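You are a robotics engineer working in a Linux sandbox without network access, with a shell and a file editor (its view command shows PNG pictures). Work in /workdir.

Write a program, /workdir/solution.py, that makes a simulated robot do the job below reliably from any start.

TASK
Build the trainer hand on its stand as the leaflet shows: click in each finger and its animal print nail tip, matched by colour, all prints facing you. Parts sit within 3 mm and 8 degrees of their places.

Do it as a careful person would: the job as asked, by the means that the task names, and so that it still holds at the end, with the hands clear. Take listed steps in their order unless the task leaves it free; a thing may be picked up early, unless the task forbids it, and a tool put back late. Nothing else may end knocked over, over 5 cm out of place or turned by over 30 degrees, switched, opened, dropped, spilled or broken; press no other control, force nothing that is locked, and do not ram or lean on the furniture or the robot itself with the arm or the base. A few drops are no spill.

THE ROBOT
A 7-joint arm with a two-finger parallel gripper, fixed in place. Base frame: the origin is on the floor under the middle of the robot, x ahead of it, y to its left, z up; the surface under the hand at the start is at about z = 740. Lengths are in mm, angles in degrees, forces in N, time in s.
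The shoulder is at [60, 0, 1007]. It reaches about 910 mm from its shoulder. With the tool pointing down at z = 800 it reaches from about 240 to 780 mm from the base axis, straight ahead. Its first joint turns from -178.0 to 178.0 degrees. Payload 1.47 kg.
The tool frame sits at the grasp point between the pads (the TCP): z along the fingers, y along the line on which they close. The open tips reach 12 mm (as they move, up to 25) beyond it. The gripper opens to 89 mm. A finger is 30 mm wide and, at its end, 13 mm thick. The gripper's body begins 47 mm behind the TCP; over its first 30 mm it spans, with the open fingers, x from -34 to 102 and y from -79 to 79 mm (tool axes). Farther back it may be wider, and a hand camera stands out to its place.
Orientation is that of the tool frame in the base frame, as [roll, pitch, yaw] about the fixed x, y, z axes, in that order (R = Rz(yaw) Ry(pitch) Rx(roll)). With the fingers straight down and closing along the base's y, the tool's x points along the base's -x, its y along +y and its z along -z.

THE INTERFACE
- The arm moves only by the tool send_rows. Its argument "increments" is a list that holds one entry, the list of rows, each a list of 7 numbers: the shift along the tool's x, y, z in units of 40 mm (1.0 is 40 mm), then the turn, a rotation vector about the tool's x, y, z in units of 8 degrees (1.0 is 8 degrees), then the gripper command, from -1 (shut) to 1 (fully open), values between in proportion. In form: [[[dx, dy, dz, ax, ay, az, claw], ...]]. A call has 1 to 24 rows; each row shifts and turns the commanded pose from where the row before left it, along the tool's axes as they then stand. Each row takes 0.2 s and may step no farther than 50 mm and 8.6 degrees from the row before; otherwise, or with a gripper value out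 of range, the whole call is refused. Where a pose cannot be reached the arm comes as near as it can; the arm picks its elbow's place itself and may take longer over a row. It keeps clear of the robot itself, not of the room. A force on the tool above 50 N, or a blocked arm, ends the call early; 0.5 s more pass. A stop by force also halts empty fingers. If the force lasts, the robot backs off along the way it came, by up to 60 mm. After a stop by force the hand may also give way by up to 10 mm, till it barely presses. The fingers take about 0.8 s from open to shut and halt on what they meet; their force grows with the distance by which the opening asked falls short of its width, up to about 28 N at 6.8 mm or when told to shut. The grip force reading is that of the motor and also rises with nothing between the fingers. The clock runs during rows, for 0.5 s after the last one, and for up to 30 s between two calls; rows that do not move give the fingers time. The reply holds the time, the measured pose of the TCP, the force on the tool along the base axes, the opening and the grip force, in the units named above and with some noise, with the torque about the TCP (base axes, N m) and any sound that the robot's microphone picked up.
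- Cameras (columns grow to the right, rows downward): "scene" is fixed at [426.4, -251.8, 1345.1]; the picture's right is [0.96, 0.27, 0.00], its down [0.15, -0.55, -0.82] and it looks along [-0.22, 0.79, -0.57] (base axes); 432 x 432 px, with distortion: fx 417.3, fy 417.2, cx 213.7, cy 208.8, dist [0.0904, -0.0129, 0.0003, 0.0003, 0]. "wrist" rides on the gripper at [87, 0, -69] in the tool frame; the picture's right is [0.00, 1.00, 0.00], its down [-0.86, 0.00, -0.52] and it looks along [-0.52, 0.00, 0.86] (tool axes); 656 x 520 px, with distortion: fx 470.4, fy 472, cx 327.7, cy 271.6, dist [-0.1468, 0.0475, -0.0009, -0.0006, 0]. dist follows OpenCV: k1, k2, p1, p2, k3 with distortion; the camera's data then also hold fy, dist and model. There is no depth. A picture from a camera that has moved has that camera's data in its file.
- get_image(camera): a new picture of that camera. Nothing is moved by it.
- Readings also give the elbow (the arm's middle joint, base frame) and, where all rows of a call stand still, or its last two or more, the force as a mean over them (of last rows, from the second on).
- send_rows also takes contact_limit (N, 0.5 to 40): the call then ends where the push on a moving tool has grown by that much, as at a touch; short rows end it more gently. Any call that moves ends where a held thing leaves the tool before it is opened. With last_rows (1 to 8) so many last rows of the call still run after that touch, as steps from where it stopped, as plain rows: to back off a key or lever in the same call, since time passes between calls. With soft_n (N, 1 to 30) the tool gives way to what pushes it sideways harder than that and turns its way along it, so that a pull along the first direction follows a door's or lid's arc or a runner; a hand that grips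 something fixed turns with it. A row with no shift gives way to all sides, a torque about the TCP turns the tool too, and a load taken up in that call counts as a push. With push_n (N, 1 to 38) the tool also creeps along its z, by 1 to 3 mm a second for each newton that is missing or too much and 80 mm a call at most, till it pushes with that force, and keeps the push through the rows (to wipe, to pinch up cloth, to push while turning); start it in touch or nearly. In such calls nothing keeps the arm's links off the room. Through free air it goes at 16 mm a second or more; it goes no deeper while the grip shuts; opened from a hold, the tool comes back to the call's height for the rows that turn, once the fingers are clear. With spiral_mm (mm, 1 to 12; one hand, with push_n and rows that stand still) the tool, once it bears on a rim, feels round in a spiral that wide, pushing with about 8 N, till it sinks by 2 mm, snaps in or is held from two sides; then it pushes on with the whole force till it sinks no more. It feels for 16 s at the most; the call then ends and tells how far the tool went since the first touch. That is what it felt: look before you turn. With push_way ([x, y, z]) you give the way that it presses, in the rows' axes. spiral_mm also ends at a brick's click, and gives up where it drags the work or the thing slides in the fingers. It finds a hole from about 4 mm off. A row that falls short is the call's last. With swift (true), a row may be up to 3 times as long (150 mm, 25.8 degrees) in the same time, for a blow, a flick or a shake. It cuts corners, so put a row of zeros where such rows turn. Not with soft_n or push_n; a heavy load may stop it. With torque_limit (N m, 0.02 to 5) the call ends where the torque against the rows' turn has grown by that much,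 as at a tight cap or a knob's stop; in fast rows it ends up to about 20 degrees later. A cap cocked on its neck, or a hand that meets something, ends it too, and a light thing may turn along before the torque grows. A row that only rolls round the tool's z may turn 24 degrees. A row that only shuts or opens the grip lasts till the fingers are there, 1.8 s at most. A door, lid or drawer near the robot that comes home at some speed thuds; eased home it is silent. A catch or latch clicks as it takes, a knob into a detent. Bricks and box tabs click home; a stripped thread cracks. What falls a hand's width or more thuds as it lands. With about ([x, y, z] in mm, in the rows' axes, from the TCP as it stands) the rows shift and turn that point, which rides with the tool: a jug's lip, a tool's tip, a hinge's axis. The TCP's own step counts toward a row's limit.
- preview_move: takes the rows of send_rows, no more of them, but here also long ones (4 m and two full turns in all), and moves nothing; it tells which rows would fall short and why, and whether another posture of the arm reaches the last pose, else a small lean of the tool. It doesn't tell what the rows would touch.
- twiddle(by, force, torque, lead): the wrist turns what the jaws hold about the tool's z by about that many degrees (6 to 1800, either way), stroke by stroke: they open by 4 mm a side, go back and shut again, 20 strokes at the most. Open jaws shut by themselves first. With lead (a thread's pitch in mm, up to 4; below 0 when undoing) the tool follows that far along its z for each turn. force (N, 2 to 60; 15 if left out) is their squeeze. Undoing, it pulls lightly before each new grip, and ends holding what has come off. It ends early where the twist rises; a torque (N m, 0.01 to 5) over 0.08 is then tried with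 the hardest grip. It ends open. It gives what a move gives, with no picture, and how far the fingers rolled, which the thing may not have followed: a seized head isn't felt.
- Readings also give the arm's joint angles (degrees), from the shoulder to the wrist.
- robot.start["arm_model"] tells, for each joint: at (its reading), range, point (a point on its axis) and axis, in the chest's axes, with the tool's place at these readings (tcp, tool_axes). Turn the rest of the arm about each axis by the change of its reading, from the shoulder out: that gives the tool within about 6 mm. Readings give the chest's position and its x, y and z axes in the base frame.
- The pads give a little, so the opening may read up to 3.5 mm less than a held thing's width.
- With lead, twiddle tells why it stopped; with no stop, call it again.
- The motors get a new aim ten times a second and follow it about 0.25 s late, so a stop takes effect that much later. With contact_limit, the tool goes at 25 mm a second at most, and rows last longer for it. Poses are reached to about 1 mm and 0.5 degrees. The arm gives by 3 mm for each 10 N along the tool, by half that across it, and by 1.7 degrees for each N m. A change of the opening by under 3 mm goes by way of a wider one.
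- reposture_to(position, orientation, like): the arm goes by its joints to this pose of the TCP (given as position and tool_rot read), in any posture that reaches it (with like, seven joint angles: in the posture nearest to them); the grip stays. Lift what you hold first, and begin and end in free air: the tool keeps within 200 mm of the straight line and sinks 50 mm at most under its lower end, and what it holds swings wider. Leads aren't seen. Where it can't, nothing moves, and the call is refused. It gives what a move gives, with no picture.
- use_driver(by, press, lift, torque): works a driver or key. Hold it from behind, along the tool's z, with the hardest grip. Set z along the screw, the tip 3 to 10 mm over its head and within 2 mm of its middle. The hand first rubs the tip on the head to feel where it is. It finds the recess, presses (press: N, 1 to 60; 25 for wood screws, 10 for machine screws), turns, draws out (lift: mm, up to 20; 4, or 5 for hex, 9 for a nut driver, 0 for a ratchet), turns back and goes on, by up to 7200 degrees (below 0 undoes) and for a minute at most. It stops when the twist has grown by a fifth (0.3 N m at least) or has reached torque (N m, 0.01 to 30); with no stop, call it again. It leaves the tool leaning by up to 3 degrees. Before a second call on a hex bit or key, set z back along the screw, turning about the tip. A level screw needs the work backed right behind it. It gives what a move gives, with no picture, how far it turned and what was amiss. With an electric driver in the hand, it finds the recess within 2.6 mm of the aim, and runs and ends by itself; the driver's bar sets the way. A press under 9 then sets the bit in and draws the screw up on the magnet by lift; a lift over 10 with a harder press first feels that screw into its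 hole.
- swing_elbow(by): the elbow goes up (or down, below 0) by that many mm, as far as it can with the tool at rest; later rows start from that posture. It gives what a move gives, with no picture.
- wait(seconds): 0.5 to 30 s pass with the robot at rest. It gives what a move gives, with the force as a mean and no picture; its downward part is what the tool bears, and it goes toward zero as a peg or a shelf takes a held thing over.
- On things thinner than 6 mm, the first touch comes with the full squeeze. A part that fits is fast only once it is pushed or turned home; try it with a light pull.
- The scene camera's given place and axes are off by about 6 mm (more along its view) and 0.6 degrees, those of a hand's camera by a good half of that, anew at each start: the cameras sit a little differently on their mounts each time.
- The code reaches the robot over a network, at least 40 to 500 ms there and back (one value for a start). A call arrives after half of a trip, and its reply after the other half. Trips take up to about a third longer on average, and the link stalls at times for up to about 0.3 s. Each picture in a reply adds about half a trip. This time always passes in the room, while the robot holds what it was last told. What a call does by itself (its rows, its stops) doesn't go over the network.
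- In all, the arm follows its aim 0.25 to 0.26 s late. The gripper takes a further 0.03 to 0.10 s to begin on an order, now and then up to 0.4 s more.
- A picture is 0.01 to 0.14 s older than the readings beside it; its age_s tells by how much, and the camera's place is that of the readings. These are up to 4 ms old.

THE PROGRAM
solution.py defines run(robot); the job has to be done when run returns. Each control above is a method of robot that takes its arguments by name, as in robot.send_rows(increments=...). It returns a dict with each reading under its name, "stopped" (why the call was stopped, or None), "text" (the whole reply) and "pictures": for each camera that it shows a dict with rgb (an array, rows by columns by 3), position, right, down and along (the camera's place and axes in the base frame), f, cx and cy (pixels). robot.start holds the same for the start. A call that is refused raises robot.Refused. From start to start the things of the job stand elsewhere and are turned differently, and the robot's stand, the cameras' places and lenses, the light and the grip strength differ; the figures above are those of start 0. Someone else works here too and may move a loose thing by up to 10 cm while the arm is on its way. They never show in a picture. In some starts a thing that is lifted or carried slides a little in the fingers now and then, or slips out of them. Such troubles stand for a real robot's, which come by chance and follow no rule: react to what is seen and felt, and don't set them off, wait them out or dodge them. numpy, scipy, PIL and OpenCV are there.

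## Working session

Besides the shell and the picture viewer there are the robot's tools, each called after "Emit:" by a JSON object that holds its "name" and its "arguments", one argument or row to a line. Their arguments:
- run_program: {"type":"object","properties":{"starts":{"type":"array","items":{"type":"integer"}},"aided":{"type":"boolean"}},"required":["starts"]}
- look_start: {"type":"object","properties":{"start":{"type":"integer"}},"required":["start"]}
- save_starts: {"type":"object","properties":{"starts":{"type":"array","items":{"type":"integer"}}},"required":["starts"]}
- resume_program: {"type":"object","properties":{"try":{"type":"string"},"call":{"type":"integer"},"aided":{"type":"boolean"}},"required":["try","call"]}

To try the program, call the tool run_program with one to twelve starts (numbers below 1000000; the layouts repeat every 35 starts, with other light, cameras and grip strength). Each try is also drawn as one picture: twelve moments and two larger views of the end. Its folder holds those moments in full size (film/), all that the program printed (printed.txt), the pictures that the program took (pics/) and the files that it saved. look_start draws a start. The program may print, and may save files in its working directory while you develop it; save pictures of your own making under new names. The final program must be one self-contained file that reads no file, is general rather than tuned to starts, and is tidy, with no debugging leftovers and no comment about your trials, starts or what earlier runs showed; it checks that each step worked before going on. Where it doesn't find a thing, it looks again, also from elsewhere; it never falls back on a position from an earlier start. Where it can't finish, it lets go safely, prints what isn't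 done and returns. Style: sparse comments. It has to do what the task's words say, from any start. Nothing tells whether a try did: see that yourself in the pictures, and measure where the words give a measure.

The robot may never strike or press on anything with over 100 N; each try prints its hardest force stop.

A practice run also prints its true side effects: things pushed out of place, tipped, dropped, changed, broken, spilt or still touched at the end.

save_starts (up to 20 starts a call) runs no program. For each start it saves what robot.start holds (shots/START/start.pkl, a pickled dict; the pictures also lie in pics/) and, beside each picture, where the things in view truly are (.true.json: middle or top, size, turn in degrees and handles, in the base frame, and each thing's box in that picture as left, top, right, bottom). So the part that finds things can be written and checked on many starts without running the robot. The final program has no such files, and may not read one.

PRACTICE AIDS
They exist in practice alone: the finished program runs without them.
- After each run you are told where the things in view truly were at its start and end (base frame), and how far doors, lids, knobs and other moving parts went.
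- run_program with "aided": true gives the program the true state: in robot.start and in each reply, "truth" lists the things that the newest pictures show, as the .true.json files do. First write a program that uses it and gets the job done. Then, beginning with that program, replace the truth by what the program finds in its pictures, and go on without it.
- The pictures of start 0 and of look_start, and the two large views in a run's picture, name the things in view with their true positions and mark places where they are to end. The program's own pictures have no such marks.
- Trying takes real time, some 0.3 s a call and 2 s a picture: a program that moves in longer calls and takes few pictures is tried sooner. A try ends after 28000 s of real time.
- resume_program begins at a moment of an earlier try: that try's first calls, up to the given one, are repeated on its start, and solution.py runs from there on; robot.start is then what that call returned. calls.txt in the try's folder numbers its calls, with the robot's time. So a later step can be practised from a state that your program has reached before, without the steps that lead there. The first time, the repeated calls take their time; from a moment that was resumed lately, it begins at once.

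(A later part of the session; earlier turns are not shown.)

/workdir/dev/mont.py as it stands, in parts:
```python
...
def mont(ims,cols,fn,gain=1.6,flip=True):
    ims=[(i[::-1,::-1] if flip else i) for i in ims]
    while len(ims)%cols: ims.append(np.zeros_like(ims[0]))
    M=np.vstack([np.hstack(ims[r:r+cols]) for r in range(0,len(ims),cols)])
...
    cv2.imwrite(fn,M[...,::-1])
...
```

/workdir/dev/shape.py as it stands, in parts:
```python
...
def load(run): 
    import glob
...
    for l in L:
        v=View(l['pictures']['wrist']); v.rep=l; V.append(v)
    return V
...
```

```bash
cd /workdir; cat dev/shape.py dev/joint.py dev/fit_fingers.py dev/mont.py dev/layouts.py
```

```text
import sys; sys.path.insert(0,'/workdir/dev')
from vis import *
from mont import mont,crop
import pickle
np.set_printoptions(suppress=True,precision=2,linewidth=200)
def load(run): 
    import glob
    L=pickle.load(open(glob.glob(f'/workdir/runs/{run}*/log.pkl')[0],'rb')); V=[]
    for l in L:
        v=View(l['pictures']['wrist']); v.rep=l; V.append(v)
    return V
def draw(v,os_,z=3,size=None,gain=1.6,c=None):
    uv=np.vstack([o['uv'] for o in os_]); lo,hi=uv.min(0),uv.max(0)
    if c is None: c=((lo+hi)/2).astype(int)
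    w,h=size
    im=crop(v.rgb,c,h,w,z); im=(np.clip(im.astype(float)*gain/255,0,1)**0.85*255).astype(np.uint8)
    for p in uv:
        q=(p-(c-np.array([w//2,h//2]))+0.5)*z-0.5
        cv2.circle(im,(int(q[0]*16),int(q[1]*16)),14,(0,255,255),-1,cv2.LINE_AA,4)
    return im
def solve(problem,x0,sig,reaches=(8,6,4,3,2,2,2),verbose=True,step=3):
    """problem(x) -> list of (view, mesh, T, mount)"""
    x=np.array(x0,float); sig=np.array(sig,float); free=np.flatnonzero(sig>0)
    for reach in reaches:
        items=problem(x); O=[]
        for v,m,T,mt in items:
            View.mount=mt; o=outline(v,m if hasattr(m,'E') else m.done(),T,step); o['hit'],o['w']=find_edges(v,o,reach); O.append(o)
        def res(x):
            r=[]
            for (v,m,T,mt),o in zip(problem(x),O):
                P=m.V[o['e'][:,0]]*(1-o['t'][:,None])+m.V[o['e'][:,1]]*o['t'][:,None]
                r.append(((v.project(apply(T,P),mt)-o['hit'])*o['nor']).sum(1))
            return np.concatenate(r)
        r=res(x); J=np.stack([(res(x+np.eye(len(x))[i]*1e-3)-r)/1e-3 for i in free],1); w0=np.concatenate([o['w'] for o in O]); d=np.zeros(len(free))
        for it in range(8):
            e=r+J@d; w=w0/(1+(e/(reach/4))**2)**2*4
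            H=J.T@(J*w[:,None])+np.diag(1/sig[free]**2)
            d=-np.linalg.solve(H,J.T@(w*r)+(x-x0)[free]/sig[free]**2)
        x[free]+=d
        e=r+J@d
    if verbose: print('n',len(r),'median |r|',np.median(abs(e[w0>.5])))
    sd=np.zeros(len(x)); sd[free]=np.sqrt(np.diag(np.linalg.inv(H)))
    O=[]
    for v,m,T,mt in problem(x):
        View.mount=mt; O.append(outline(v,m if hasattr(m,'E') else m.done(),T,step))
    return x,sd,O
from shape import *
import scipy.sparse as sp
class Joint:
    """blocks: name -> [x, x0, sigma]; items: (view, mount block, pose block, T0, shape block, builder, group)"""
    def __init__(s): s.B={}; s.items=[]; s.smooth=[]
    def block(s,n,x0,sig): s.B[n]=[np.array(x0,float),np.array(x0,float),np.broadcast_to(np.array(sig,float),len(x0)).copy()]
    def T(s,it,x=None):
        x=s.B[it[2]][0] if x is None else x
        return pose(it[3][:3,3]+x[:3],Rot.from_rotvec(np.radians(x[3:])).as_matrix()@it[3][:3,:3])
    def outlines(s,step=3):
        s.mesh={}
        for it in s.items:
            if it[4] not in s.mesh: s.mesh[it[4]]=it[5](s.B[it[4]][0]).done()
        O=[]
        for it in s.items:
            View.mount=s.B[it[1]][0]
            oth=[(s.mesh[j[4]],s.T(j)) for j in s.items if j[0] is it[0] and j is not it]
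            O.append(outline(it[0],s.mesh[it[4]],s.T(it),step,oth))
        return O
    def run(s,reaches):
        off={};n=0
        for k,b in s.B.items(): off[k]=n;n+=len(b[0])
        for reach in reaches:
            O=s.outlines(); dV={}
            for it in s.items:
                k=it[4]
                if k not in dV:
                    x,_,sg=s.B[k]; dV[k]={i:(it[5](x+np.eye(len(x))[i]*1e-3).V-s.mesh[k].V)/1e-3 for i in np.flatnonzero(sg>0)}
            Js=[];R=[];W=[]
            for it,o in zip(s.items,O):
                if not len(o['P']): o['r']=np.zeros(0); continue
                v=it[0];m=s.B[it[1]][0];T=s.T(it); hit,w=find_edges(v,o,reach)
                f=lambda P,T,m:((v.project(apply(T,P),m)-hit)*o['nor']).sum(1)
                r=f(o['P'],T,m); J=np.zeros((len(r),n))
                for i in range(7): J[:,off[it[1]]+i]=(f(o['P'],T,m+np.eye(7)[i]*1e-3)-r)/1e-3
                for i in range(6): J[:,off[it[2]]+i]=(f(o['P'],s.T(it,s.B[it[2]][0]+np.eye(6)[i]*1e-3),m)-r)/1e-3
                g=np.stack([(f(o['P']+np.eye(3)[i]*1e-3,T,m)-r)/1e-3 for i in range(3)],1)
                for i,d in dV[it[4]].items(): J[:,off[it[4]]+i]=((d[o['e'][:,0]]*(1-o['t'][:,None])+d[o['e'][:,1]]*o['t'][:,None])*g).sum(1)
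                Js.append(sp.csr_matrix(J));R.append(r);W.append(w); o['r']=r[w>.5]
            J=sp.vstack(Js).tocsc();r=np.concatenate(R);w0=np.concatenate(W)
            x,x0,sg=[np.concatenate([b[i] for b in s.B.values()]) for i in range(3)]; fr=np.flatnonzero(sg>0); J=J[:,fr]; d=np.zeros(len(fr))
            S=np.zeros((len(s.smooth),n))
            for i,(k,idx,c) in enumerate(s.smooth): S[i,off[k]+np.array(idx)]=c
            for _ in range(6):
                e=r+J@d; w=w0/(1+(e/max(reach/4,0.6))**2)**2
                H=(J.T@J.multiply(w[:,None])).toarray()+np.diag(1/sg[fr]**2)+S[:,fr].T@S[:,fr]
                d=-np.linalg.solve(H,J.T@(w*r)+(x-x0)[fr]/sg[fr]**2+S[:,fr].T@(S@x))
            x[fr]+=d; sd=np.zeros(n); sd[fr]=np.sqrt(np.diag(np.linalg.inv(H))); s.sd={}
            for k,b in s.B.items(): b[0]=x[off[k]:off[k]+len(b[0])]; s.sd[k]=sd[off[k]:off[k]+len(b[0])]
        s.O=O; print('median',np.median(abs((r+J@d)[w0>.5])))
def palm(s):
    m=Mesh(); h2,a,b,ch,cd=s[15:20]
    for i,col in enumerate((YELLOW,WHITE,ORANGE,GREEN,PINK)):
        x,z,r=s[i],s[5+i],s[10+i]
        m.loft([ellipse(x,0,z-20,r),ellipse(x,0,z-h2-3,r),ellipse(x,0,z-h2,r),ellipse(x,0,z,r),rect(x,0,z,a+ch,b+ch),rect(x,0,z-cd,a,b),rect(x,0,z-2,a,b),rect(x,0,z-13,a,b),rect(x,0,z-13,0,0)],[SKIN,SKIN,col,SKIN,SKIN,HOLE,HOLE,HOLE],[-1,0,0,0,0,0,-1,-1])
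    return m
def stand(s):
    R,h,a,b,top,ch,cd=s
    m=Mesh().loft([ellipse(0,0,0,R,n=64),ellipse(0,0,h,R,n=64),ellipse(0,0,h,0,n=64)],DARK)
    return m.loft([rect(0,0,h,a,b,4),rect(0,0,top-cd,a,b,4),rect(0,0,top,a-ch,b-ch,4),rect(0,0,top,0,0,4)],STEEL)
RUNS={'005':{'palm':(105,552,-65),'stand':(246,430,-45)},'007_start5':{'palm':(291,417,35),'stand':(331,274,-47)},'007_start6':{'palm':(131,650,116),'stand':(249,513,126)},'007_start13':{'palm':(192,493,139),'stand':(235,319,-64)}}
if __name__=='__main__':
    from scipy.optimize import least_squares
    Jn=Joint(); PS=np.r_[-48.5,-19.5,2.5,24.5,46.5, 84,121,124,121,118, 11.2,10.2,10.3,10,9.3, 6,5.2,3.8,1,1]
    Jn.block('palm',PS,np.r_[1,1,0,1,1,1,1,0,1,1,[1]*5,1,1,1,0,0]); Jn.block('stand',[60,18,9,5,43,2,2],[0,1,1,1,0,1,1])
    for r,t in RUNS.items():
        V=load(r); m=np.zeros(7)
        P=V[5:12] if r=='005' else [v for v in V if v.rep['tag'][0]=='trainer palm']
        S=V[:5] if r=='005' else [v for v in V if v.rep['tag'][0]=='hand stand']
        Tp=pose([*t['palm'][:2],740],rz(t['palm'][2])); X=apply(Tp,np.c_[PS[:5],np.zeros(5),PS[5:10]-1])
        blobs=[]
        for v in P:
            g=v.img[...,1]; n,l,st,c=cv2.connectedComponentsWithStats(((g<0.3*np.median(g))&(v.img[...,0]>1.25*g)).astype(np.uint8)); blobs.append(c[(st[:,4]>100)&(st[:,4]<1500)])
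        def res(m):
            out=[]
            for v,c in zip(P,blobs):
                u=v.project(X,np.r_[m,0,0,0,0]); out+=list((u-c[np.linalg.norm(u[:,None]-c,axis=2).argmin(1)]).ravel()) if len(c) else []
            return np.array(out)
        m[:3]=least_squares(res,np.zeros(3),loss='cauchy',f_scale=4).x; print(r,m)
        Jn.block('m'+r,m,[5,5,8,1,1,1,0]); Jn.block('p'+r,np.zeros(6),[2,2,2,0,0,2]); Jn.block('s'+r,np.zeros(6),[2,2,2,0,0,2])
        for v in P: Jn.items.append((v,'m'+r,'p'+r,Tp,'palm',palm))
        for v in S: Jn.items.append((v,'m'+r,'s'+r,pose([*t['stand'][:2],740],rz(t['stand'][2])),'stand',stand))
    Jn.run((8,6,4,3,2,2,2))
    for k,b in Jn.B.items(): print(k,b[0],'' if k[0]!='m' else Jn.sd[k])
    print([round(float(np.median(abs(o['r']))),2) for o in Jn.O])
    pickle.dump({k:b[0] for k,b in Jn.B.items()},open('cal.pkl','wb'))
    O=Jn.outlines()
    mont([draw(Jn.items[k][0],[O[k]],3,(150,150),2,c=np.array([328,272])) for k in (7,8,18,19,28,29,38,39)],4,'/tmp/a.png',1)
from joint import *
from scipy.interpolate import CubicSpline
CAL=pickle.load(open('cal.pkl','rb'))
NAMES=['thumb','index','middle','ring','little']; COL=[YELLOW,WHITE,ORANGE,GREEN,PINK]
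LEN=[50,64,72,66,50]; BEND=[-10,-4.5,0,1.5,8]; RAD=[10.3,9.3,9.4,9,8.4]
K=9
def finger(i):
    def build(s):
        L,hb,rb,dome,ledge,bed,ry,pa,pb,pl,pc,sa,sb,sy,sx=s[:15]; xs=s[15:15+K]; rs=s[15+K:]
        top=L-dome; u=np.linspace(0,1,K); fx=CubicSpline(u,xs); fr=CubicSpline(u,rs)
        zl=L-ledge; z=np.r_[np.linspace(hb,zl,14),np.linspace(zl,top,4)]; t=(z-hb)/(top-hb); x=fx(t); r=fr(t)
        a=np.linspace(0,np.pi/2,7)[1:]; z=np.r_[z,top+dome*np.sin(a)]; x=np.r_[x,[x[-1]]*6]; r=np.r_[r,r[-1]*np.cos(a)]
        R=[rect(0,0,-pl,0,0),rect(0,0,-pl,pa-pc,pb-pc),rect(0,0,-pl+pc,pa,pb),rect(0,0,0,pa,pb),ellipse(0,0,0,rb),ellipse(0,0,hb,rb)]; M=[PEG,PEG,PEG,SKIN,COL[i],COL[i]]
        for k in range(len(z)):
            e=ellipse(x[k],0,z[k],r[k],r[k]*ry)
            if k>=14: e[:,1]=np.maximum(e[:,1],-bed)
            R.append(e); M.append(SKIN)
        m=Mesh().loft(R,M[:-1])
        return m.loft([rect(x[14]+sx,-sy,zl,sa,sb,4),rect(x[14]+sx,-sy,zl+0.02,sa,sb,4),rect(x[14]+sx,-sy,zl+0.02,0,0,4)],HOLE)
    return build
def init(i):
    u=np.linspace(0,1,K); zz=6+u*(LEN[i]-16); t=np.clip((zz-4)/(LEN[i]-26),0,1)
    return np.r_[LEN[i],5,RAD[i]+0.8,10,20,2.5,1,4.8,3.5,13,1,3.6,1.2,4,0, BEND[i]*t*t*(3-2*t), RAD[i]*(1-0.13*u)]
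def lying(c,yaw,i,down=True,tilt=92):
    R=rz(yaw)@turn([1,0,0],tilt if down else -tilt)
    return pose(np.array(c,float)-R@[BEND[i]*0.4,0,(LEN[i]-13)/2],R)
def standing(c,yaw,i):
    R=rz(yaw); return pose(np.array([*c,760.])-R@[[0,-1.8,0,0.4,3.6][i],0,0],R)
INST={'005':[(3,standing((393,549),-45,3),1),(2,standing((299,643),-45,2),1),(0,lying((138,389,750),142,0,tilt=95),0),(1,lying((337,477,750),-53,1),0),(4,lying((294,509,749),48,4),0)],
'007_start5':[(1,standing((394,535),-57,1),1),(2,standing((346,607),-57,2),1),(3,standing((419,496),-57,3),1),(0,lying((201,352,750),84,0,tilt=95),0)],
'007_start6':[(4,standing((327,646),-45,4),1),(2,standing((292,681),-45,2),1),(3,standing((387,586),-45,3),1),(1,lying((390,660,750),-153,1),0)],
'007_start13':[(0,lying((122,381,750),40,0,tilt=95),0),(1,lying((286,435,750),130,1),0),(4,lying((320,584,749),-133,4),0)]}
if __name__=='__main__':
    Jn=Joint()
    for i in range(5):
        Jn.block(NAMES[i],init(i),np.r_[1,1,1,2,2,1,.02,.3,.3,.3,.3,.3,.3,1,.3,[2]*K,[1]*K])
        for o in (15,15+K):
            for k in range(K-2): Jn.smooth.append((NAMES[i],[o+k,o+k+1,o+k+2],np.array([1,-2,1])*1.0))
    for r,L in INST.items():
        V=load(r); View.mount=CAL['m'+r]; Jn.block('m'+r,CAL['m'+r],0)
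        for i,T,up in L:
            Jn.block(f'{r}{NAMES[i]}',np.zeros(6),[1,1,.2,.2,.2,1] if up else [1,1,1,3,3,3])
            for v in V:
                X=apply(T,[[0,0,0],[0,0,LEN[i]]]); u=v.project(X); d=apply(inv(v.T()),X)[:,2].mean()
                if (u>5).all() and (u<[650,400]).all() and 50<d<330 and not(u[:,1].max()>340 and abs(u[:,0]-328).max()>150): Jn.items.append((v,'m'+r,f'{r}{NAMES[i]}',T,NAMES[i],finger(i)))
    print([(n,sum(it[4]==n for it in Jn.items)) for n in NAMES])
    Jn.run((8,8,6,6,4,4,3,3,2,2,2))
    for k,b in Jn.B.items():
        if k in NAMES: print(k,b[0][:15],'\n   ',b[0][15:15+K],b[0][15+K:])
        elif k not in CAL: print(k,b[0])
    pickle.dump({k:b[0] for k,b in Jn.B.items()},open('fing.pkl','wb'))
    O=Jn.outlines(); ims=[]
    for n in NAMES:
        ks=sorted([k for k,it in enumerate(Jn.items) if it[4]==n],key=lambda k:-len(O[k]['P']))[:6]
        ims+=[draw(Jn.items[k][0],[O[k]],1.3,(250,250),1.5) for k in ks]
    mont(ims,6,'/tmp/a.png',1)
import pickle,numpy as np,cv2,sys
def mont(ims,cols,fn,gain=1.6,flip=True):
    ims=[(i[::-1,::-1] if flip else i) for i in ims]
    while len(ims)%cols: ims.append(np.zeros_like(ims[0]))
    M=np.vstack([np.hstack(ims[r:r+cols]) for r in range(0,len(ims),cols)])
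    M=(np.clip(M.astype(float)*gain/255,0,1)**0.85*255).astype(np.uint8)
    cv2.imwrite(fn,M[...,::-1])
def crop(im,c,h,w,z):
    p=np.pad(im,((400,400),(400,400),(0,0)))
    x,y=int(c[0])+400,int(c[1])+400
    return cv2.resize(p[y-h//2:y+h//2,x-w//2:x+w//2],None,fx=z,fy=z,interpolation=cv2.INTER_CUBIC)
import json,pickle,numpy as np,cv2
def truth(s):
    T={}
    for c in('scene','wrist'):
        for t in json.load(open(f'/workdir/shots/{s}/pics/000_{c}.true.json'))['things']: T[t['name']]=t
    return T
if __name__=='__main__':
  for s in range(38):
    T=truth(s)
    def f(n):
        if n not in T: return '%-22s'%'?'
        t=T[n]; return '%-22s'%('%d,%d,%d y%d t%d'%(*t['centre'],t['yaw'],t['tilt']))
    print(s,' '.join(k+':'+f(n) for k,n in [('S','hand stand'),('P','trainer palm'),('N','snake nail tip'),('L','trainer hand leaflet'),('H','finger holder')]))
    print('     ',' '.join(k+':'+f(n) for k,n in [('th','trainer thumb'),('in','trainer index finger'),('mi','trainer middle finger'),('ri','trainer ring finger'),('li','trainer little finger')]))
```

```bash
cd /workdir/dev; python3 layouts.py | head -76; cat ../shots/0/pics/000_scene.true.json | head -c 2500
```

```text
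0 S:167,460,761 y116 t0    P:74,641,802 y92 t0      N:360,268,771 y-69 t0    L:?                      H:288,614,750 y-45 t0   
      th:270,367,750 y159 t95   in:423,571,750 y-68 t92   mi:257,645,789 y-45 t0    ri:351,551,786 y-45 t0    li:242,559,749 y-121 t91 
1 S:246,430,761 y-45 t0    P:105,552,802 y-65 t0    N:422,262,771 y-85 t0    L:434,711,873 y-46 t0    H:330,612,750 y-45 t0   
      th:138,389,750 y142 t95   in:337,477,750 y-53 t92   mi:299,643,789 y-45 t0    ri:393,549,786 y-45 t0    li:294,509,749 y48 t95   
2 S:279,500,761 y-132 t0   P:221,689,802 y-83 t0    N:458,363,771 y-46 t0    L:?                      H:?                     
      th:511,513,750 y-124 t95  in:352,593,750 y-39 t92   mi:363,680,789 y-45 t0    ri:457,586,786 y-45 t0    li:480,695,749 y122 t91  
3 S:332,391,761 y-121 t0   P:232,564,802 y-54 t0    N:438,181,771 y-34 t0    L:?                      H:395,508,750 y-45 t0   
      th:563,357,750 y66 t95    in:533,493,750 y-45 t92   mi:363,539,789 y-45 t0    ri:457,445,786 y-45 t0    li:452,577,749 y-86 t91  
4 S:267,500,761 y68 t0     P:154,615,802 y8 t0      N:456,361,771 y-56 t0    L:?                      H:?                     
      th:306,768,750 y44 t95    in:447,622,750 y-152 t92  mi:277,677,789 y-42 t0    ri:376,587,786 y-42 t0    li:343,703,748 y7 t100   
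5 S:331,274,761 y-47 t0    P:291,417,802 y35 t0     N:450,148,771 y-47 t0    L:?                      H:371,570,750 y-57 t0   
      th:201,352,750 y84 t95    in:394,535,785 y-57 t0    mi:346,607,789 y-57 t0    ri:419,496,786 y-57 t0    li:411,572,749 y17 t91   
6 S:249,513,761 y126 t0    P:131,650,802 y116 t0    N:393,323,771 y-67 t0    L:?                      H:?                     
      th:319,575,753 y103 t68   in:390,660,750 y-153 t92  mi:292,681,789 y-45 t0    ri:387,586,786 y-45 t0    li:327,646,778 y-45 t0   
7 S:358,376,761 y24 t0     P:143,541,802 y91 t0     N:495,210,771 y-14 t0    L:?                      H:?                     
      th:262,571,750 y-169 t95  in:522,467,750 y-139 t92  mi:363,539,789 y-45 t0    ri:457,445,786 y-45 t0    li:378,650,749 y135 t91  
8 S:295,373,761 y-46 t0    P:229,489,802 y46 t0     N:501,333,771 y-62 t0    L:?                      H:?                     
      th:145,376,750 y156 t95   in:344,466,750 y61 t92    mi:328,574,789 y-45 t0    ri:422,480,786 y-45 t0    li:444,559,749 y-87 t91  
9 S:218,399,761 y131 t0    P:119,570,802 y-30 t0    N:366,227,771 y-60 t0    L:591,627,873 y-44 t0    H:326,463,750 y-38 t0   
      th:235,655,750 y31 t95    in:374,483,750 y-136 t92  mi:291,490,789 y-38 t0    ri:396,408,786 y-38 t0    li:305,627,749 y174 t91  
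10 S:277,368,761 y0 t0      P:89,532,802 y-71 t0     N:449,203,771 y-45 t0    L:?                      H:374,541,750 y-41 t0   
      th:537,384,750 y145 t95   in:426,591,750 y-142 t92  mi:341,570,789 y-41 t0    ri:441,483,786 y-41 t0    li:209,453,748 y130 t100 
11 S:280,440,761 y23 t0     P:240,648,802 y37 t0     N:478,323,771 y-61 t0    L:?                      H:?                     
      th:134,491,749 y-34 t100  in:422,485,750 y-142 t92  mi:412,605,789 y-34 t0    ri:522,530,786 y-34 t0    li:323,572,749 y-130 t91 
12 S:259,314,761 y117 t0    P:154,624,802 y-103 t0   N:506,268,771 y-35 t0    L:?                      H:359,472,750 y-45 t0   
      th:188,447,749 y-40 t100  in:442,498,750 y-178 t92  mi:328,504,789 y-45 t0    ri:422,410,786 y-45 t0    li:386,364,749 y-140 t91 
13 S:235,319,761 y-64 t0    P:192,493,802 y139 t0    N:388,214,771 y-58 t0    L:?                      H:324,508,750 y-45 t0   
      th:122,381,750 y40 t95    in:286,435,750 y130 t92   mi:292,539,789 y-45 t0    ri:387,445,786 y-45 t0    li:320,584,749 y-133 t91 
14 S:330,402,761 y-53 t0    P:190,564,802 y114 t0    N:493,249,771 y-57 t0    L:?                      H:460,568,750 y-51 t0   
      th:283,593,750 y-69 t95   in:487,536,785 y-51 t0    mi:432,603,789 y-51 t0    ri:516,500,786 y-51 t0    li:340,548,749 y-81 t91  
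15 S:323,464,761 y44 t0     P:161,623,802 y-175 t0   N:528,496,771 y-34 t0    L:?                      H:?                     
      th:213,759,749 y-161 t100 in:337,724,750 y-138 t92  mi:298,646,789 y-43 t0    ri:395,555,786 y-43 t0    li:446,719,749 y-118 t95 
16 S:317,491,761 y-41 t0    P:440,312,802 y13 t0     N:567,333,771 y-46 t0    L:?                      H:430,614,750 y-45 t0   
      th:414,554,750 y-161 t95  in:306,662,750 y65 t92    mi:399,645,789 y-45 t0    ri:493,551,786 y-45 t0    li:364,589,749 y-4 t91   
17 S:198,376,761 y43 t0     P:21,620,802 y-42 t0     N:303,236,771 y-69 t0    L:?                      H:?                     
      th:31,435,750 y-78 t95    in:284,455,750 y61 t92    mi:257,574,789 y-45 t0    ri:351,480,786 y-45 t0    li:302,601,749 y-151 t91 
18 S:402,421,761 y-54 t0    P:?                      N:594,306,771 y-19 t0    L:?                      H:474,537,750 y-54 t0   
      th:305,602,749 y141 t100  in:543,590,750 y-155 t92  mi:448,572,789 y-54 t0    ri:526,465,786 y-54 t0    li:368,663,749 y14 t91   
19 S:310,378,761 y48 t0     P:142,609,802 y-36 t0    N:532,345,771 y-15 t0    L:?                      H:359,543,750 y-45 t0   
      th:177,438,749 y-148 t100 in:245,488,750 y50 t92    mi:328,574,789 y-45 t0    ri:422,480,786 y-45 t0    li:465,521,749 y-148 t91 
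20 S:377,373,761 y-40 t0    P:289,312,802 y131 t0    N:487,188,771 y-51 t0    L:?                      H:?                     
      th:567,378,750 y-125 t95  in:545,532,750 y-170 t92  mi:434,539,789 y-45 t0    ri:528,445,786 y-45 t0    li:427,448,748 y28 t100  
21 S:275,435,761 y54 t0     P:73,676,802 y-144 t0    N:482,319,771 y-37 t0    L:?                      H:?                     
      th:197,599,750 y32 t95    in:379,692,750 y-116 t92  mi:328,645,789 y-45 t0    ri:422,551,786 y-45 t0    li:321,553,748 y-13 t100 
22 S:276,376,761 y-55 t0    P:220,637,802 y27 t0     N:526,305,771 y-50 t0    L:?                      H:395,508,750 y-45 t0   
      th:403,277,749 y-137 t100 in:338,459,750 y-144 t92  mi:363,539,789 y-45 t0    ri:457,445,786 y-45 t0    li:394,381,749 y14 t94   
23 S:390,389,761 y48 t0     P:283,487,802 y-41 t0    N:560,241,771 y-34 t0    L:?                      H:?                     
      th:384,744,750 y-156 t95  in:589,594,750 y46 t92    mi:462,554,789 y-43 t0    ri:559,463,786 y-43 t0    li:496,653,749 y157 t91  
24 S:400,319,761 y22 t0     P:305,590,802 y-3 t0     N:617,298,771 y-27 t0    L:?                      H:501,543,750 y-45 t0   
      th:646,476,749 y156 t100  in:513,626,750 y51 t92    mi:469,574,789 y-45 t0    ri:563,480,786 y-45 t0    li:425,485,749 y-176 t91 
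25 S:311,385,761 y-114 t0   P:?                      N:549,253,771 y-17 t0    L:?                      H:?                     
      th:574,371,750 y21 t95    in:501,591,750 y48 t92    mi:399,574,789 y-45 t0    ri:493,480,786 y-45 t0    li:382,505,749 y-173 t91 
26 S:186,395,761 y-42 t0    P:76,488,802 y-93 t0     N:346,415,771 y-47 t0    L:?                      H:?                     
      th:381,536,750 y-64 t95   in:211,513,750 y-136 t92  mi:164,662,789 y-47 t0    ri:256,565,786 y-47 t0    li:344,608,749 y74 t91   
27 S:366,353,761 y-102 t0   P:245,538,802 y-36 t0    N:509,218,771 y-41 t0    L:?                      H:?                     
      th:372,621,750 y-161 t95  in:568,421,750 y-131 t92  mi:399,504,789 y-45 t0    ri:493,410,786 y-45 t0    li:475,544,749 y62 t91   
28 S:277,459,761 y149 t0    P:?                      N:504,297,771 y-7 t0     L:?                      H:359,543,750 y-45 t0   
      th:473,508,750 y23 t95    in:455,549,749 y-80 t97   mi:328,574,789 y-45 t0    ri:422,480,786 y-45 t0    li:397,605,749 y138 t91  
29 S:332,462,761 y-49 t0    P:207,621,802 y-36 t0    N:523,320,771 y-32 t0    L:?                      H:430,614,750 y-45 t0   
      th:392,337,749 y-124 t100 in:436,519,750 y-92 t92   mi:399,645,789 y-45 t0    ri:493,551,786 y-45 t0    li:433,696,749 y-12 t91  
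30 S:147,392,761 y-55 t0    P:150,723,802 y-74 t0    N:326,267,771 y-49 t0    L:?                      H:?                     
      th:122,541,749 y111 t100  in:286,445,750 y-8 t92    mi:302,621,789 y-61 t0    ri:367,505,786 y-61 t0    li:227,525,749 y-13 t91  
31 S:120,399,761 y-176 t0   P:149,600,802 y58 t0     N:271,219,771 y-48 t0    L:?                      H:?                     
      th:210,495,750 y52 t95    in:391,551,750 y-122 t92  mi:312,584,789 y-54 t0    ri:390,477,786 y-54 t0    li:292,390,749 y39 t91   
32 S:352,423,761 y-90 t0    P:210,550,802 y-119 t0   N:514,231,771 y-48 t0    L:?                      H:465,578,750 y-45 t0   
      th:579,433,749 y159 t100  in:499,680,750 y133 t92   mi:434,610,789 y-45 t0    ri:528,516,786 y-45 t0    li:444,508,748 y33 t100  
33 S:159,426,761 y-164 t0   P:383,612,802 y-60 t0    N:375,272,771 y-39 t0    L:?                      H:?                     
      th:117,572,750 y31 t95    in:329,414,750 y46 t92    mi:201,611,789 y-46 t0    ri:293,516,786 y-46 t0    li:364,477,749 y20 t91   
34 S:322,418,761 y-40 t0    P:149,481,802 y-43 t0    N:533,327,771 y-26 t0    L:?                      H:?                     
      th:389,690,750 y-55 t95   in:524,624,750 y47 t92    mi:345,607,789 y-43 t0    ri:443,517,786 y-43 t0    li:380,574,778 y-43 t0   
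35 S:167,460,761 y116 t0    P:74,641,802 y92 t0      N:360,268,771 y-69 t0    L:?                      H:?                     
      th:270,367,750 y159 t95   in:423,571,750 y-68 t92   mi:257,645,789 y-45 t0    ri:351,551,786 y-45 t0    li:242,559,749 y-121 t91 
36 S:246,430,761 y-45 t0    P:105,552,802 y-65 t0    N:422,262,771 y-85 t0    L:?                      H:?                     
      th:138,389,750 y142 t95   in:337,477,750 y-53 t92   mi:299,643,789 y-45 t0    ri:393,549,786 y-45 t0    li:294,509,749 y48 t95   
37 S:279,500,761 y-132 t0   P:221,689,802 y-83 t0    N:458,363,771 y-46 t0    L:?                      H:?                     
      th:511,513,750 y-124 t95  in:352,593,750 y-39 t92   mi:363,681,789 y-45 t0    ri:457,586,786 y-45 t0    li:480,695,749 y122 t91  
{"time_s": 0.0, "things": [{"name": "hand stand", "centre": [167.0, 460.0, 761.0], "size": [120.0, 120.0, 43.0], "yaw": 116.0, "tilt": 0, "foot_top_z": [740.0, 783.0], "box": [160, 214, 211, 251]}, {"name": "trainer palm", "centre": [74.0, 641.0, 802.0], "size": [118.0, 40.0, 124.0], "yaw": 92.0, "tilt": 0, "foot_top_z": [740.0, 864.0], "box": [162, 140, 185, 193]}, {"name": "trainer thumb", "centre": [270.0, 367.0, 750.0], "size": [30.0, 22.0, 63.0], "yaw": 159.0, "tilt": 95, "foot_top_z": [734.0, 766.0], "box": [206, 259, 231, 275]}, {"name": "leopard nail tip", "centre": [373.0, 235.0, 771.0], "size": [14.0, 4.0, 36.0], "yaw": -69.0, "tilt": 0, "foot_top_z": [753.0, 789.0], "box": [254, 311, 257, 326]}, {"name": "trainer index finger", "centre": [423.0, 571.0, 750.0], "size": [24.0, 20.0, 77.0], "yaw": -68.0, "tilt": 92, "foot_top_z": [736.0, 763.0], "box": [286, 218, 319, 227]}, {"name": "zebra nail tip", "centre": [334.0, 333.0, 771.0], "size": [14.0, 4.0, 36.0], "yaw": -69.0, "tilt": 0, "foot_top_z":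 [753.0, 789.0], "box": [244, 269, 247, 283]}, {"name": "trainer middle finger", "centre": [257.0, 645.0, 789.0], "size": [20.0, 20.0, 85.0], "yaw": -45.0, "tilt": 0, "foot_top_z": [747.0, 832.0], "box": [237, 168, 245, 194]}, {"name": "tiger nail tip", "centre": [385.0, 202.0, 771.0], "size": [14.0, 4.0, 36.0], "yaw": -69.0, "tilt": 0, "foot_top_z": [753.0, 789.0], "box": [257, 328, 262, 344]}, {"name": "trainer ring finger", "centre": [351.0, 551.0, 786.0], "size": [20.0, 19.0, 79.0], "yaw": -45.0, "tilt": 0, "foot_top_z": [747.0, 826.0], "box": [267, 195, 277, 221]}, {"name": "snake nail tip", "centre": [360.0, 268.0, 771.0], "size": [14.0, 4.0, 36.0], "yaw": -69.0, "tilt": 0, "foot_top_z": [753.0, 789.0], "box": [250, 296, 253, 311]}, {"name": "trainer little finger", "centre": [242.0, 559.0, 749.0], "size": [26.0, 18.0, 63.0], "yaw": -121.0, "tilt": 91, "foot_top_z": [737.0, 761.0], "box": [216, 207, 239, 219]}, {"name": "cheetah nail tip", "centre": [347.0, 300.0, 771.0], "size": [14.0, 4.0, 36.0], "yaw": -69.0, "tilt": 0, "foot_top_z": [753.0, 789.0], "box": [247, 282, 250, 296]}, {"name": "finger holder", "centre": [288.0, 614.0, 750.0], "size": [224.0, 48.0, 20.0], "yaw": -45.0, "tilt": 0, "foot_top_z": [740.0, 760.0], "box": [220, 178, 285, 234]}, {"name": "tip holder", "centre": [360.0, 268.0, 750.0], "size": [170.0, 40.0, 20.0], "yaw": -69.0, "tilt": 0, "foot_top_z": [740.0, 760.0], "box": [234, 275, 272, 356]}]}
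```

View /workdir/start0/pics/000_scene.png

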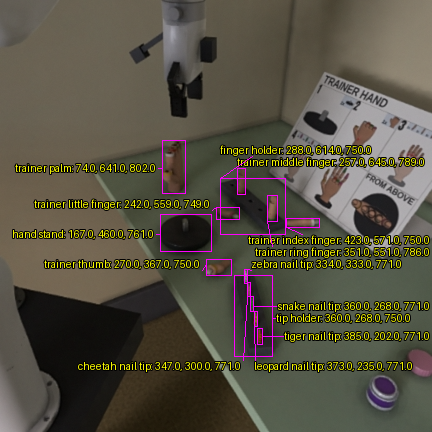

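```bash
cd /workdir/dev; cat > /tmp/t.py <<'E'
from shape import *
for r in ['005','006','007_start5','007_start6','007_start13']:
    V=load(r); print(r,[(i,)+tuple(v.rep.get('tag',())) for i,v in enumerate(V)] if 'tag' in V[0].rep else len(V))
V=load('007_start5'); P=[v for v in V if v.rep['tag'][0]=='trainer palm']
V=load('007_start6'); P+=[v for v in V if v.rep['tag'][0]=='trainer palm']
mont([v.rgb[60:520,130:530] for v in P][:8],4,'/tmp/a.png',1.5)
E
PYTHONPATH=. python3 /tmp/t.py | sed "s/trainer //g; s/np.float64//g; s/np.int64//g; s/ finger//g"
```

```text
Traceback (most recent call last):
  File "/tmp/t.py", line 1, in <module>
    from shape import *
  File "/workdir/dev/shape.py", line 2, in <module>
    from vis import *
  File "/workdir/dev/vis.py", line 1, in <module>
    import numpy as np, cv2
ModuleNotFoundError: No module named 'cv2'
```

View /tmp/a.png

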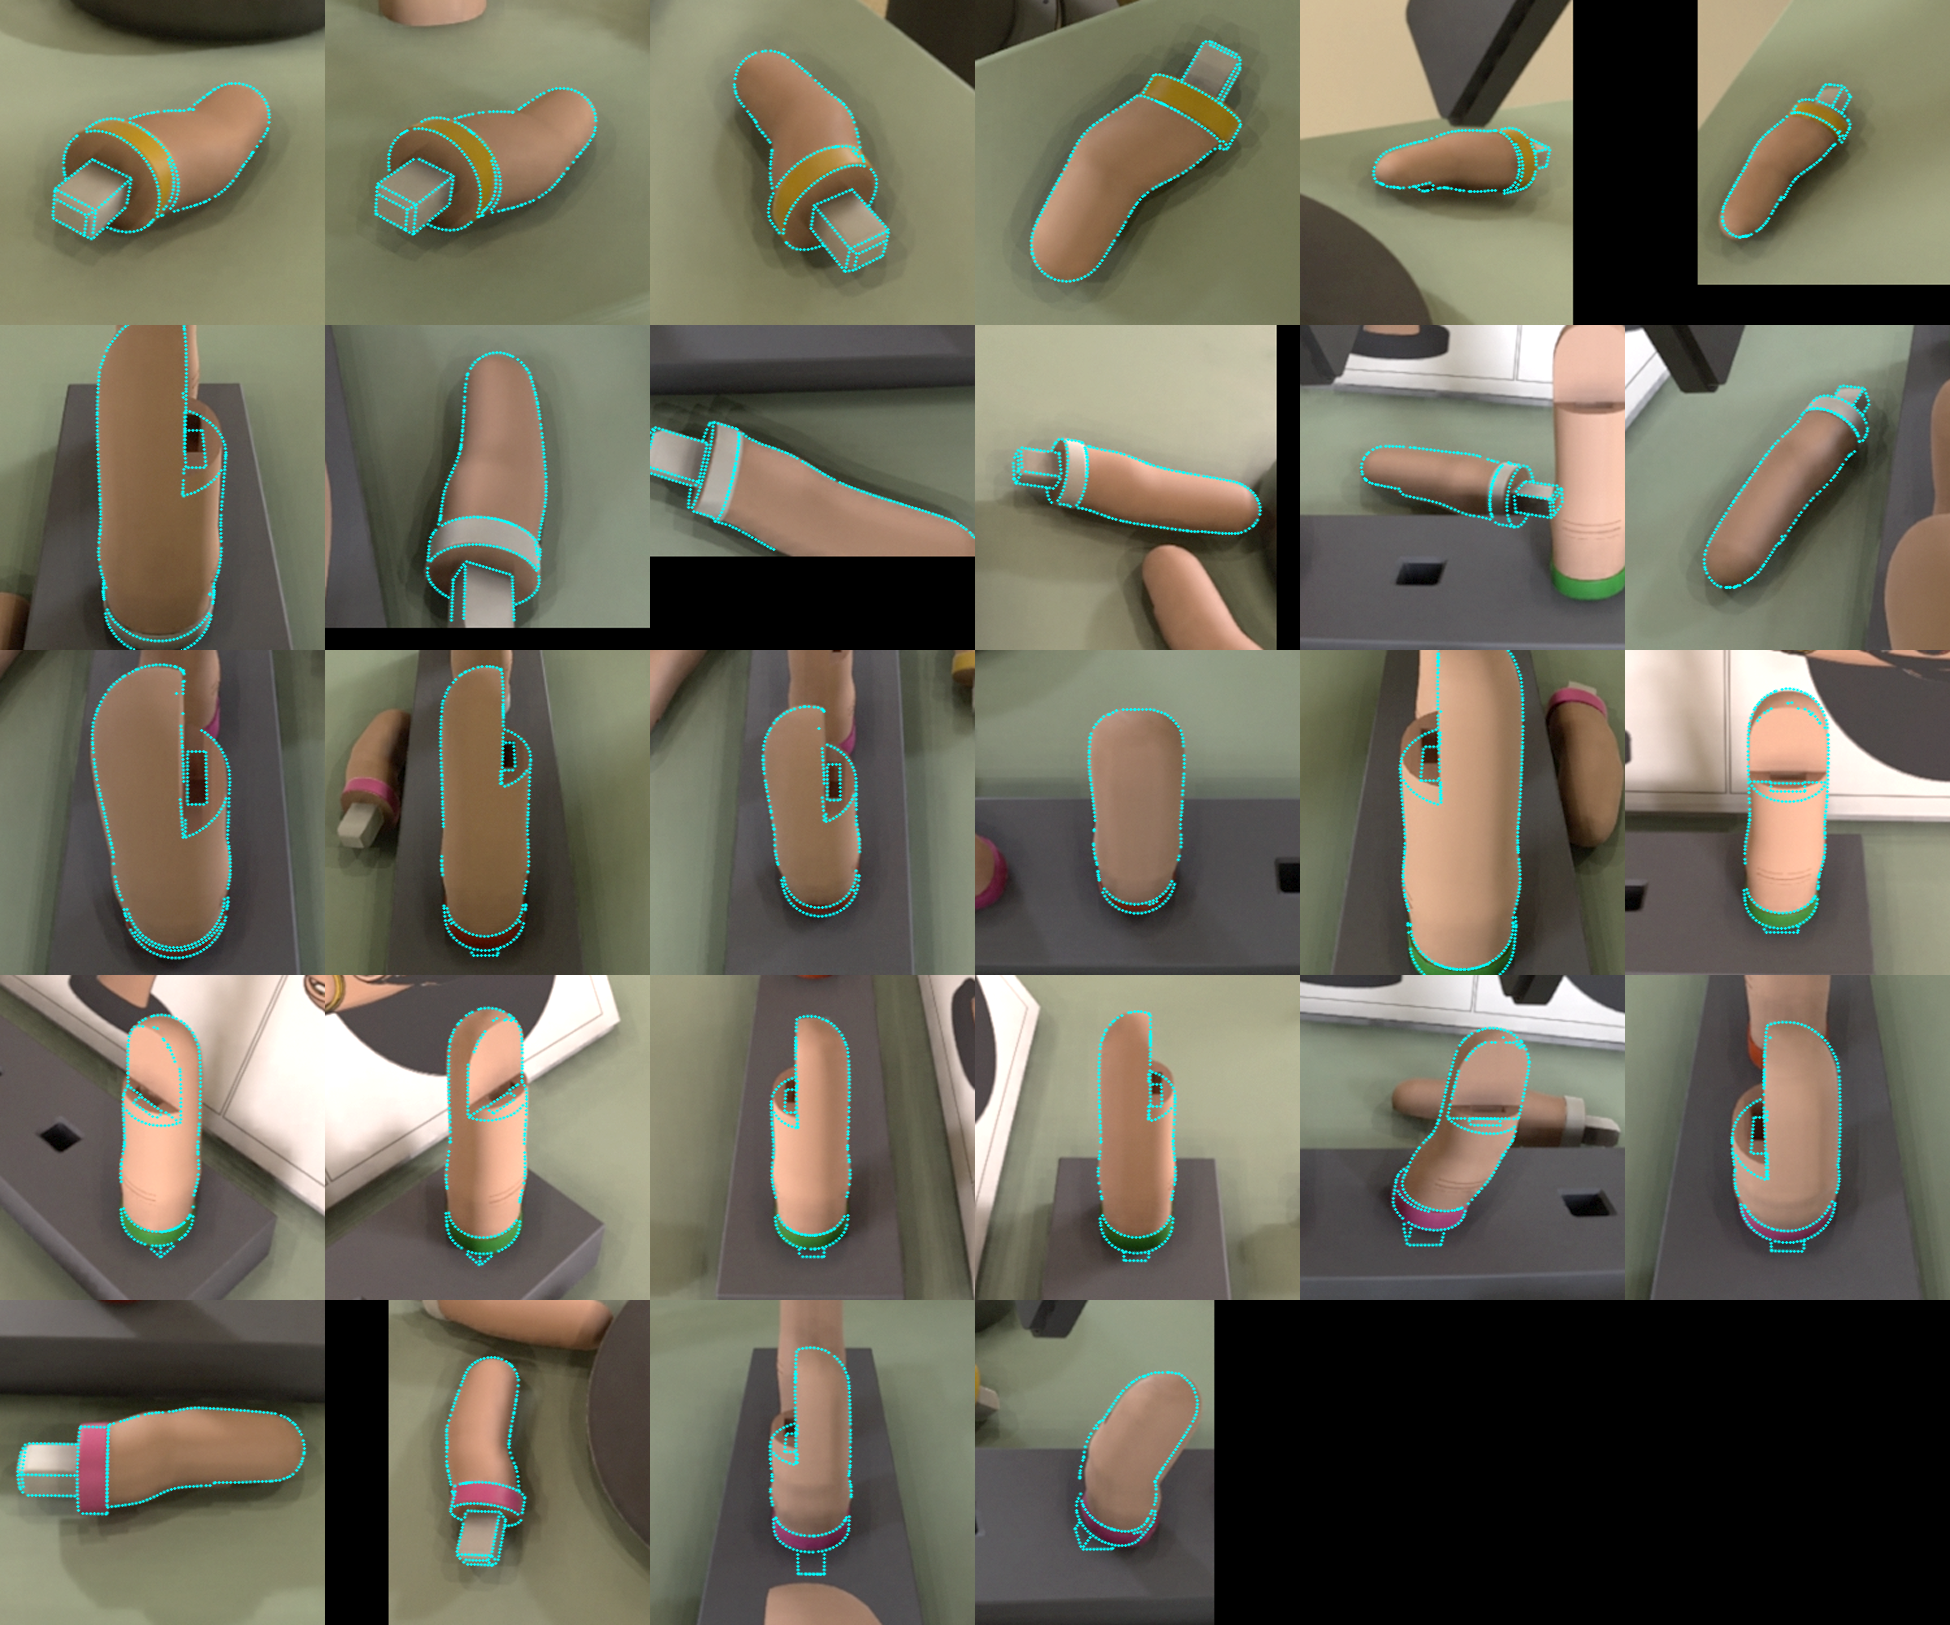

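```bash
cd /workdir/dev; rm /tmp/a.png; cat > /tmp/py <<'E'
#!/bin/bash
cd /workdir/dev; PYTHONPATH=/workdir/dev:$PYTHONPATH exec python3 "$@"
E
chmod +x /tmp/py; /tmp/py /tmp/t.py | sed "s/trainer //g; s/np.float64//g; s/np.int64//g; s/ finger//g; s/'//g; s/, /,/g"
```

```text
005 23
006 10
007_start5 [(0,survey,20),(1,survey,45),(2,survey,70),(3,survey,92),(4,palm,(35.0),35),(5,palm,(95.0),65),(6,palm,(155.0),35),(7,palm,(215.0),65),(8,palm,(275.0),35),(9,palm,(335.0),65),(10,hand stand,(-47.0),65),(11,hand stand,(43.0),50),(12,hand stand,(133.0),35),(13,hand stand,(223.0),35),(14,thumb,(204.0),80),(15,thumb,(384.0),35),(16,index,(-57.0),35),(17,index,(123.0),35),(18,middle,(-57.0),50),(19,middle,(33.0),35),(20,middle,(123.0),35),(21,middle,(213.0),50),(22,ring,(-57.0),35),(23,ring,(123.0),35),(24,snake nail tip,(-47.0),35),(25,snake nail tip,(43.0),35),(26,snake nail tip,(133.0),35),(27,snake nail tip,(223.0),35)]
007_start6 [(0,survey,20),(1,survey,45),(2,survey,70),(3,survey,92),(4,palm,(116.0),65),(5,palm,(176.0),35),(6,palm,(236.0),65),(7,palm,(296.0),65),(8,palm,(356.0),65),(9,palm,(416.0),35),(10,hand stand,(126.0),35),(11,hand stand,(216.0),35),(12,hand stand,(306.0),65),(13,hand stand,(396.0),35),(14,thumb,(223.0),50),(15,thumb,(403.0),35),(16,little,(-45.0),50),(17,little,(135.0),35),(18,middle,(-45.0),65),(19,middle,(45.0),35),(20,middle,(135.0),35),(21,middle,(225.0),65),(22,ring,(-45.0),35),(23,ring,(45.0),35),(24,ring,(135.0),35),(25,ring,(225.0),50),(26,snake nail tip,(-67.0),35),(27,snake nail tip,(23.0),35),(28,snake nail tip,(113.0),35),(29,snake nail tip,(203.0),35)]
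007_start13 [(0,survey,20),(1,survey,45),(2,survey,70),(3,survey,92),(4,palm,(139.0),35),(5,palm,(199.0),65),(6,palm,(259.0),35),(7,palm,(319.0),65),(8,palm,(379.0),35),(9,palm,(439.0),65),(10,hand stand,(-64.0),50),(11,hand stand,(26.0),35),(12,hand stand,(116.0),35),(13,hand stand,(206.0),35),(14,thumb,(280.0),50),(15,thumb,(340.0),35),(16,little,(-133.0),50)]
```

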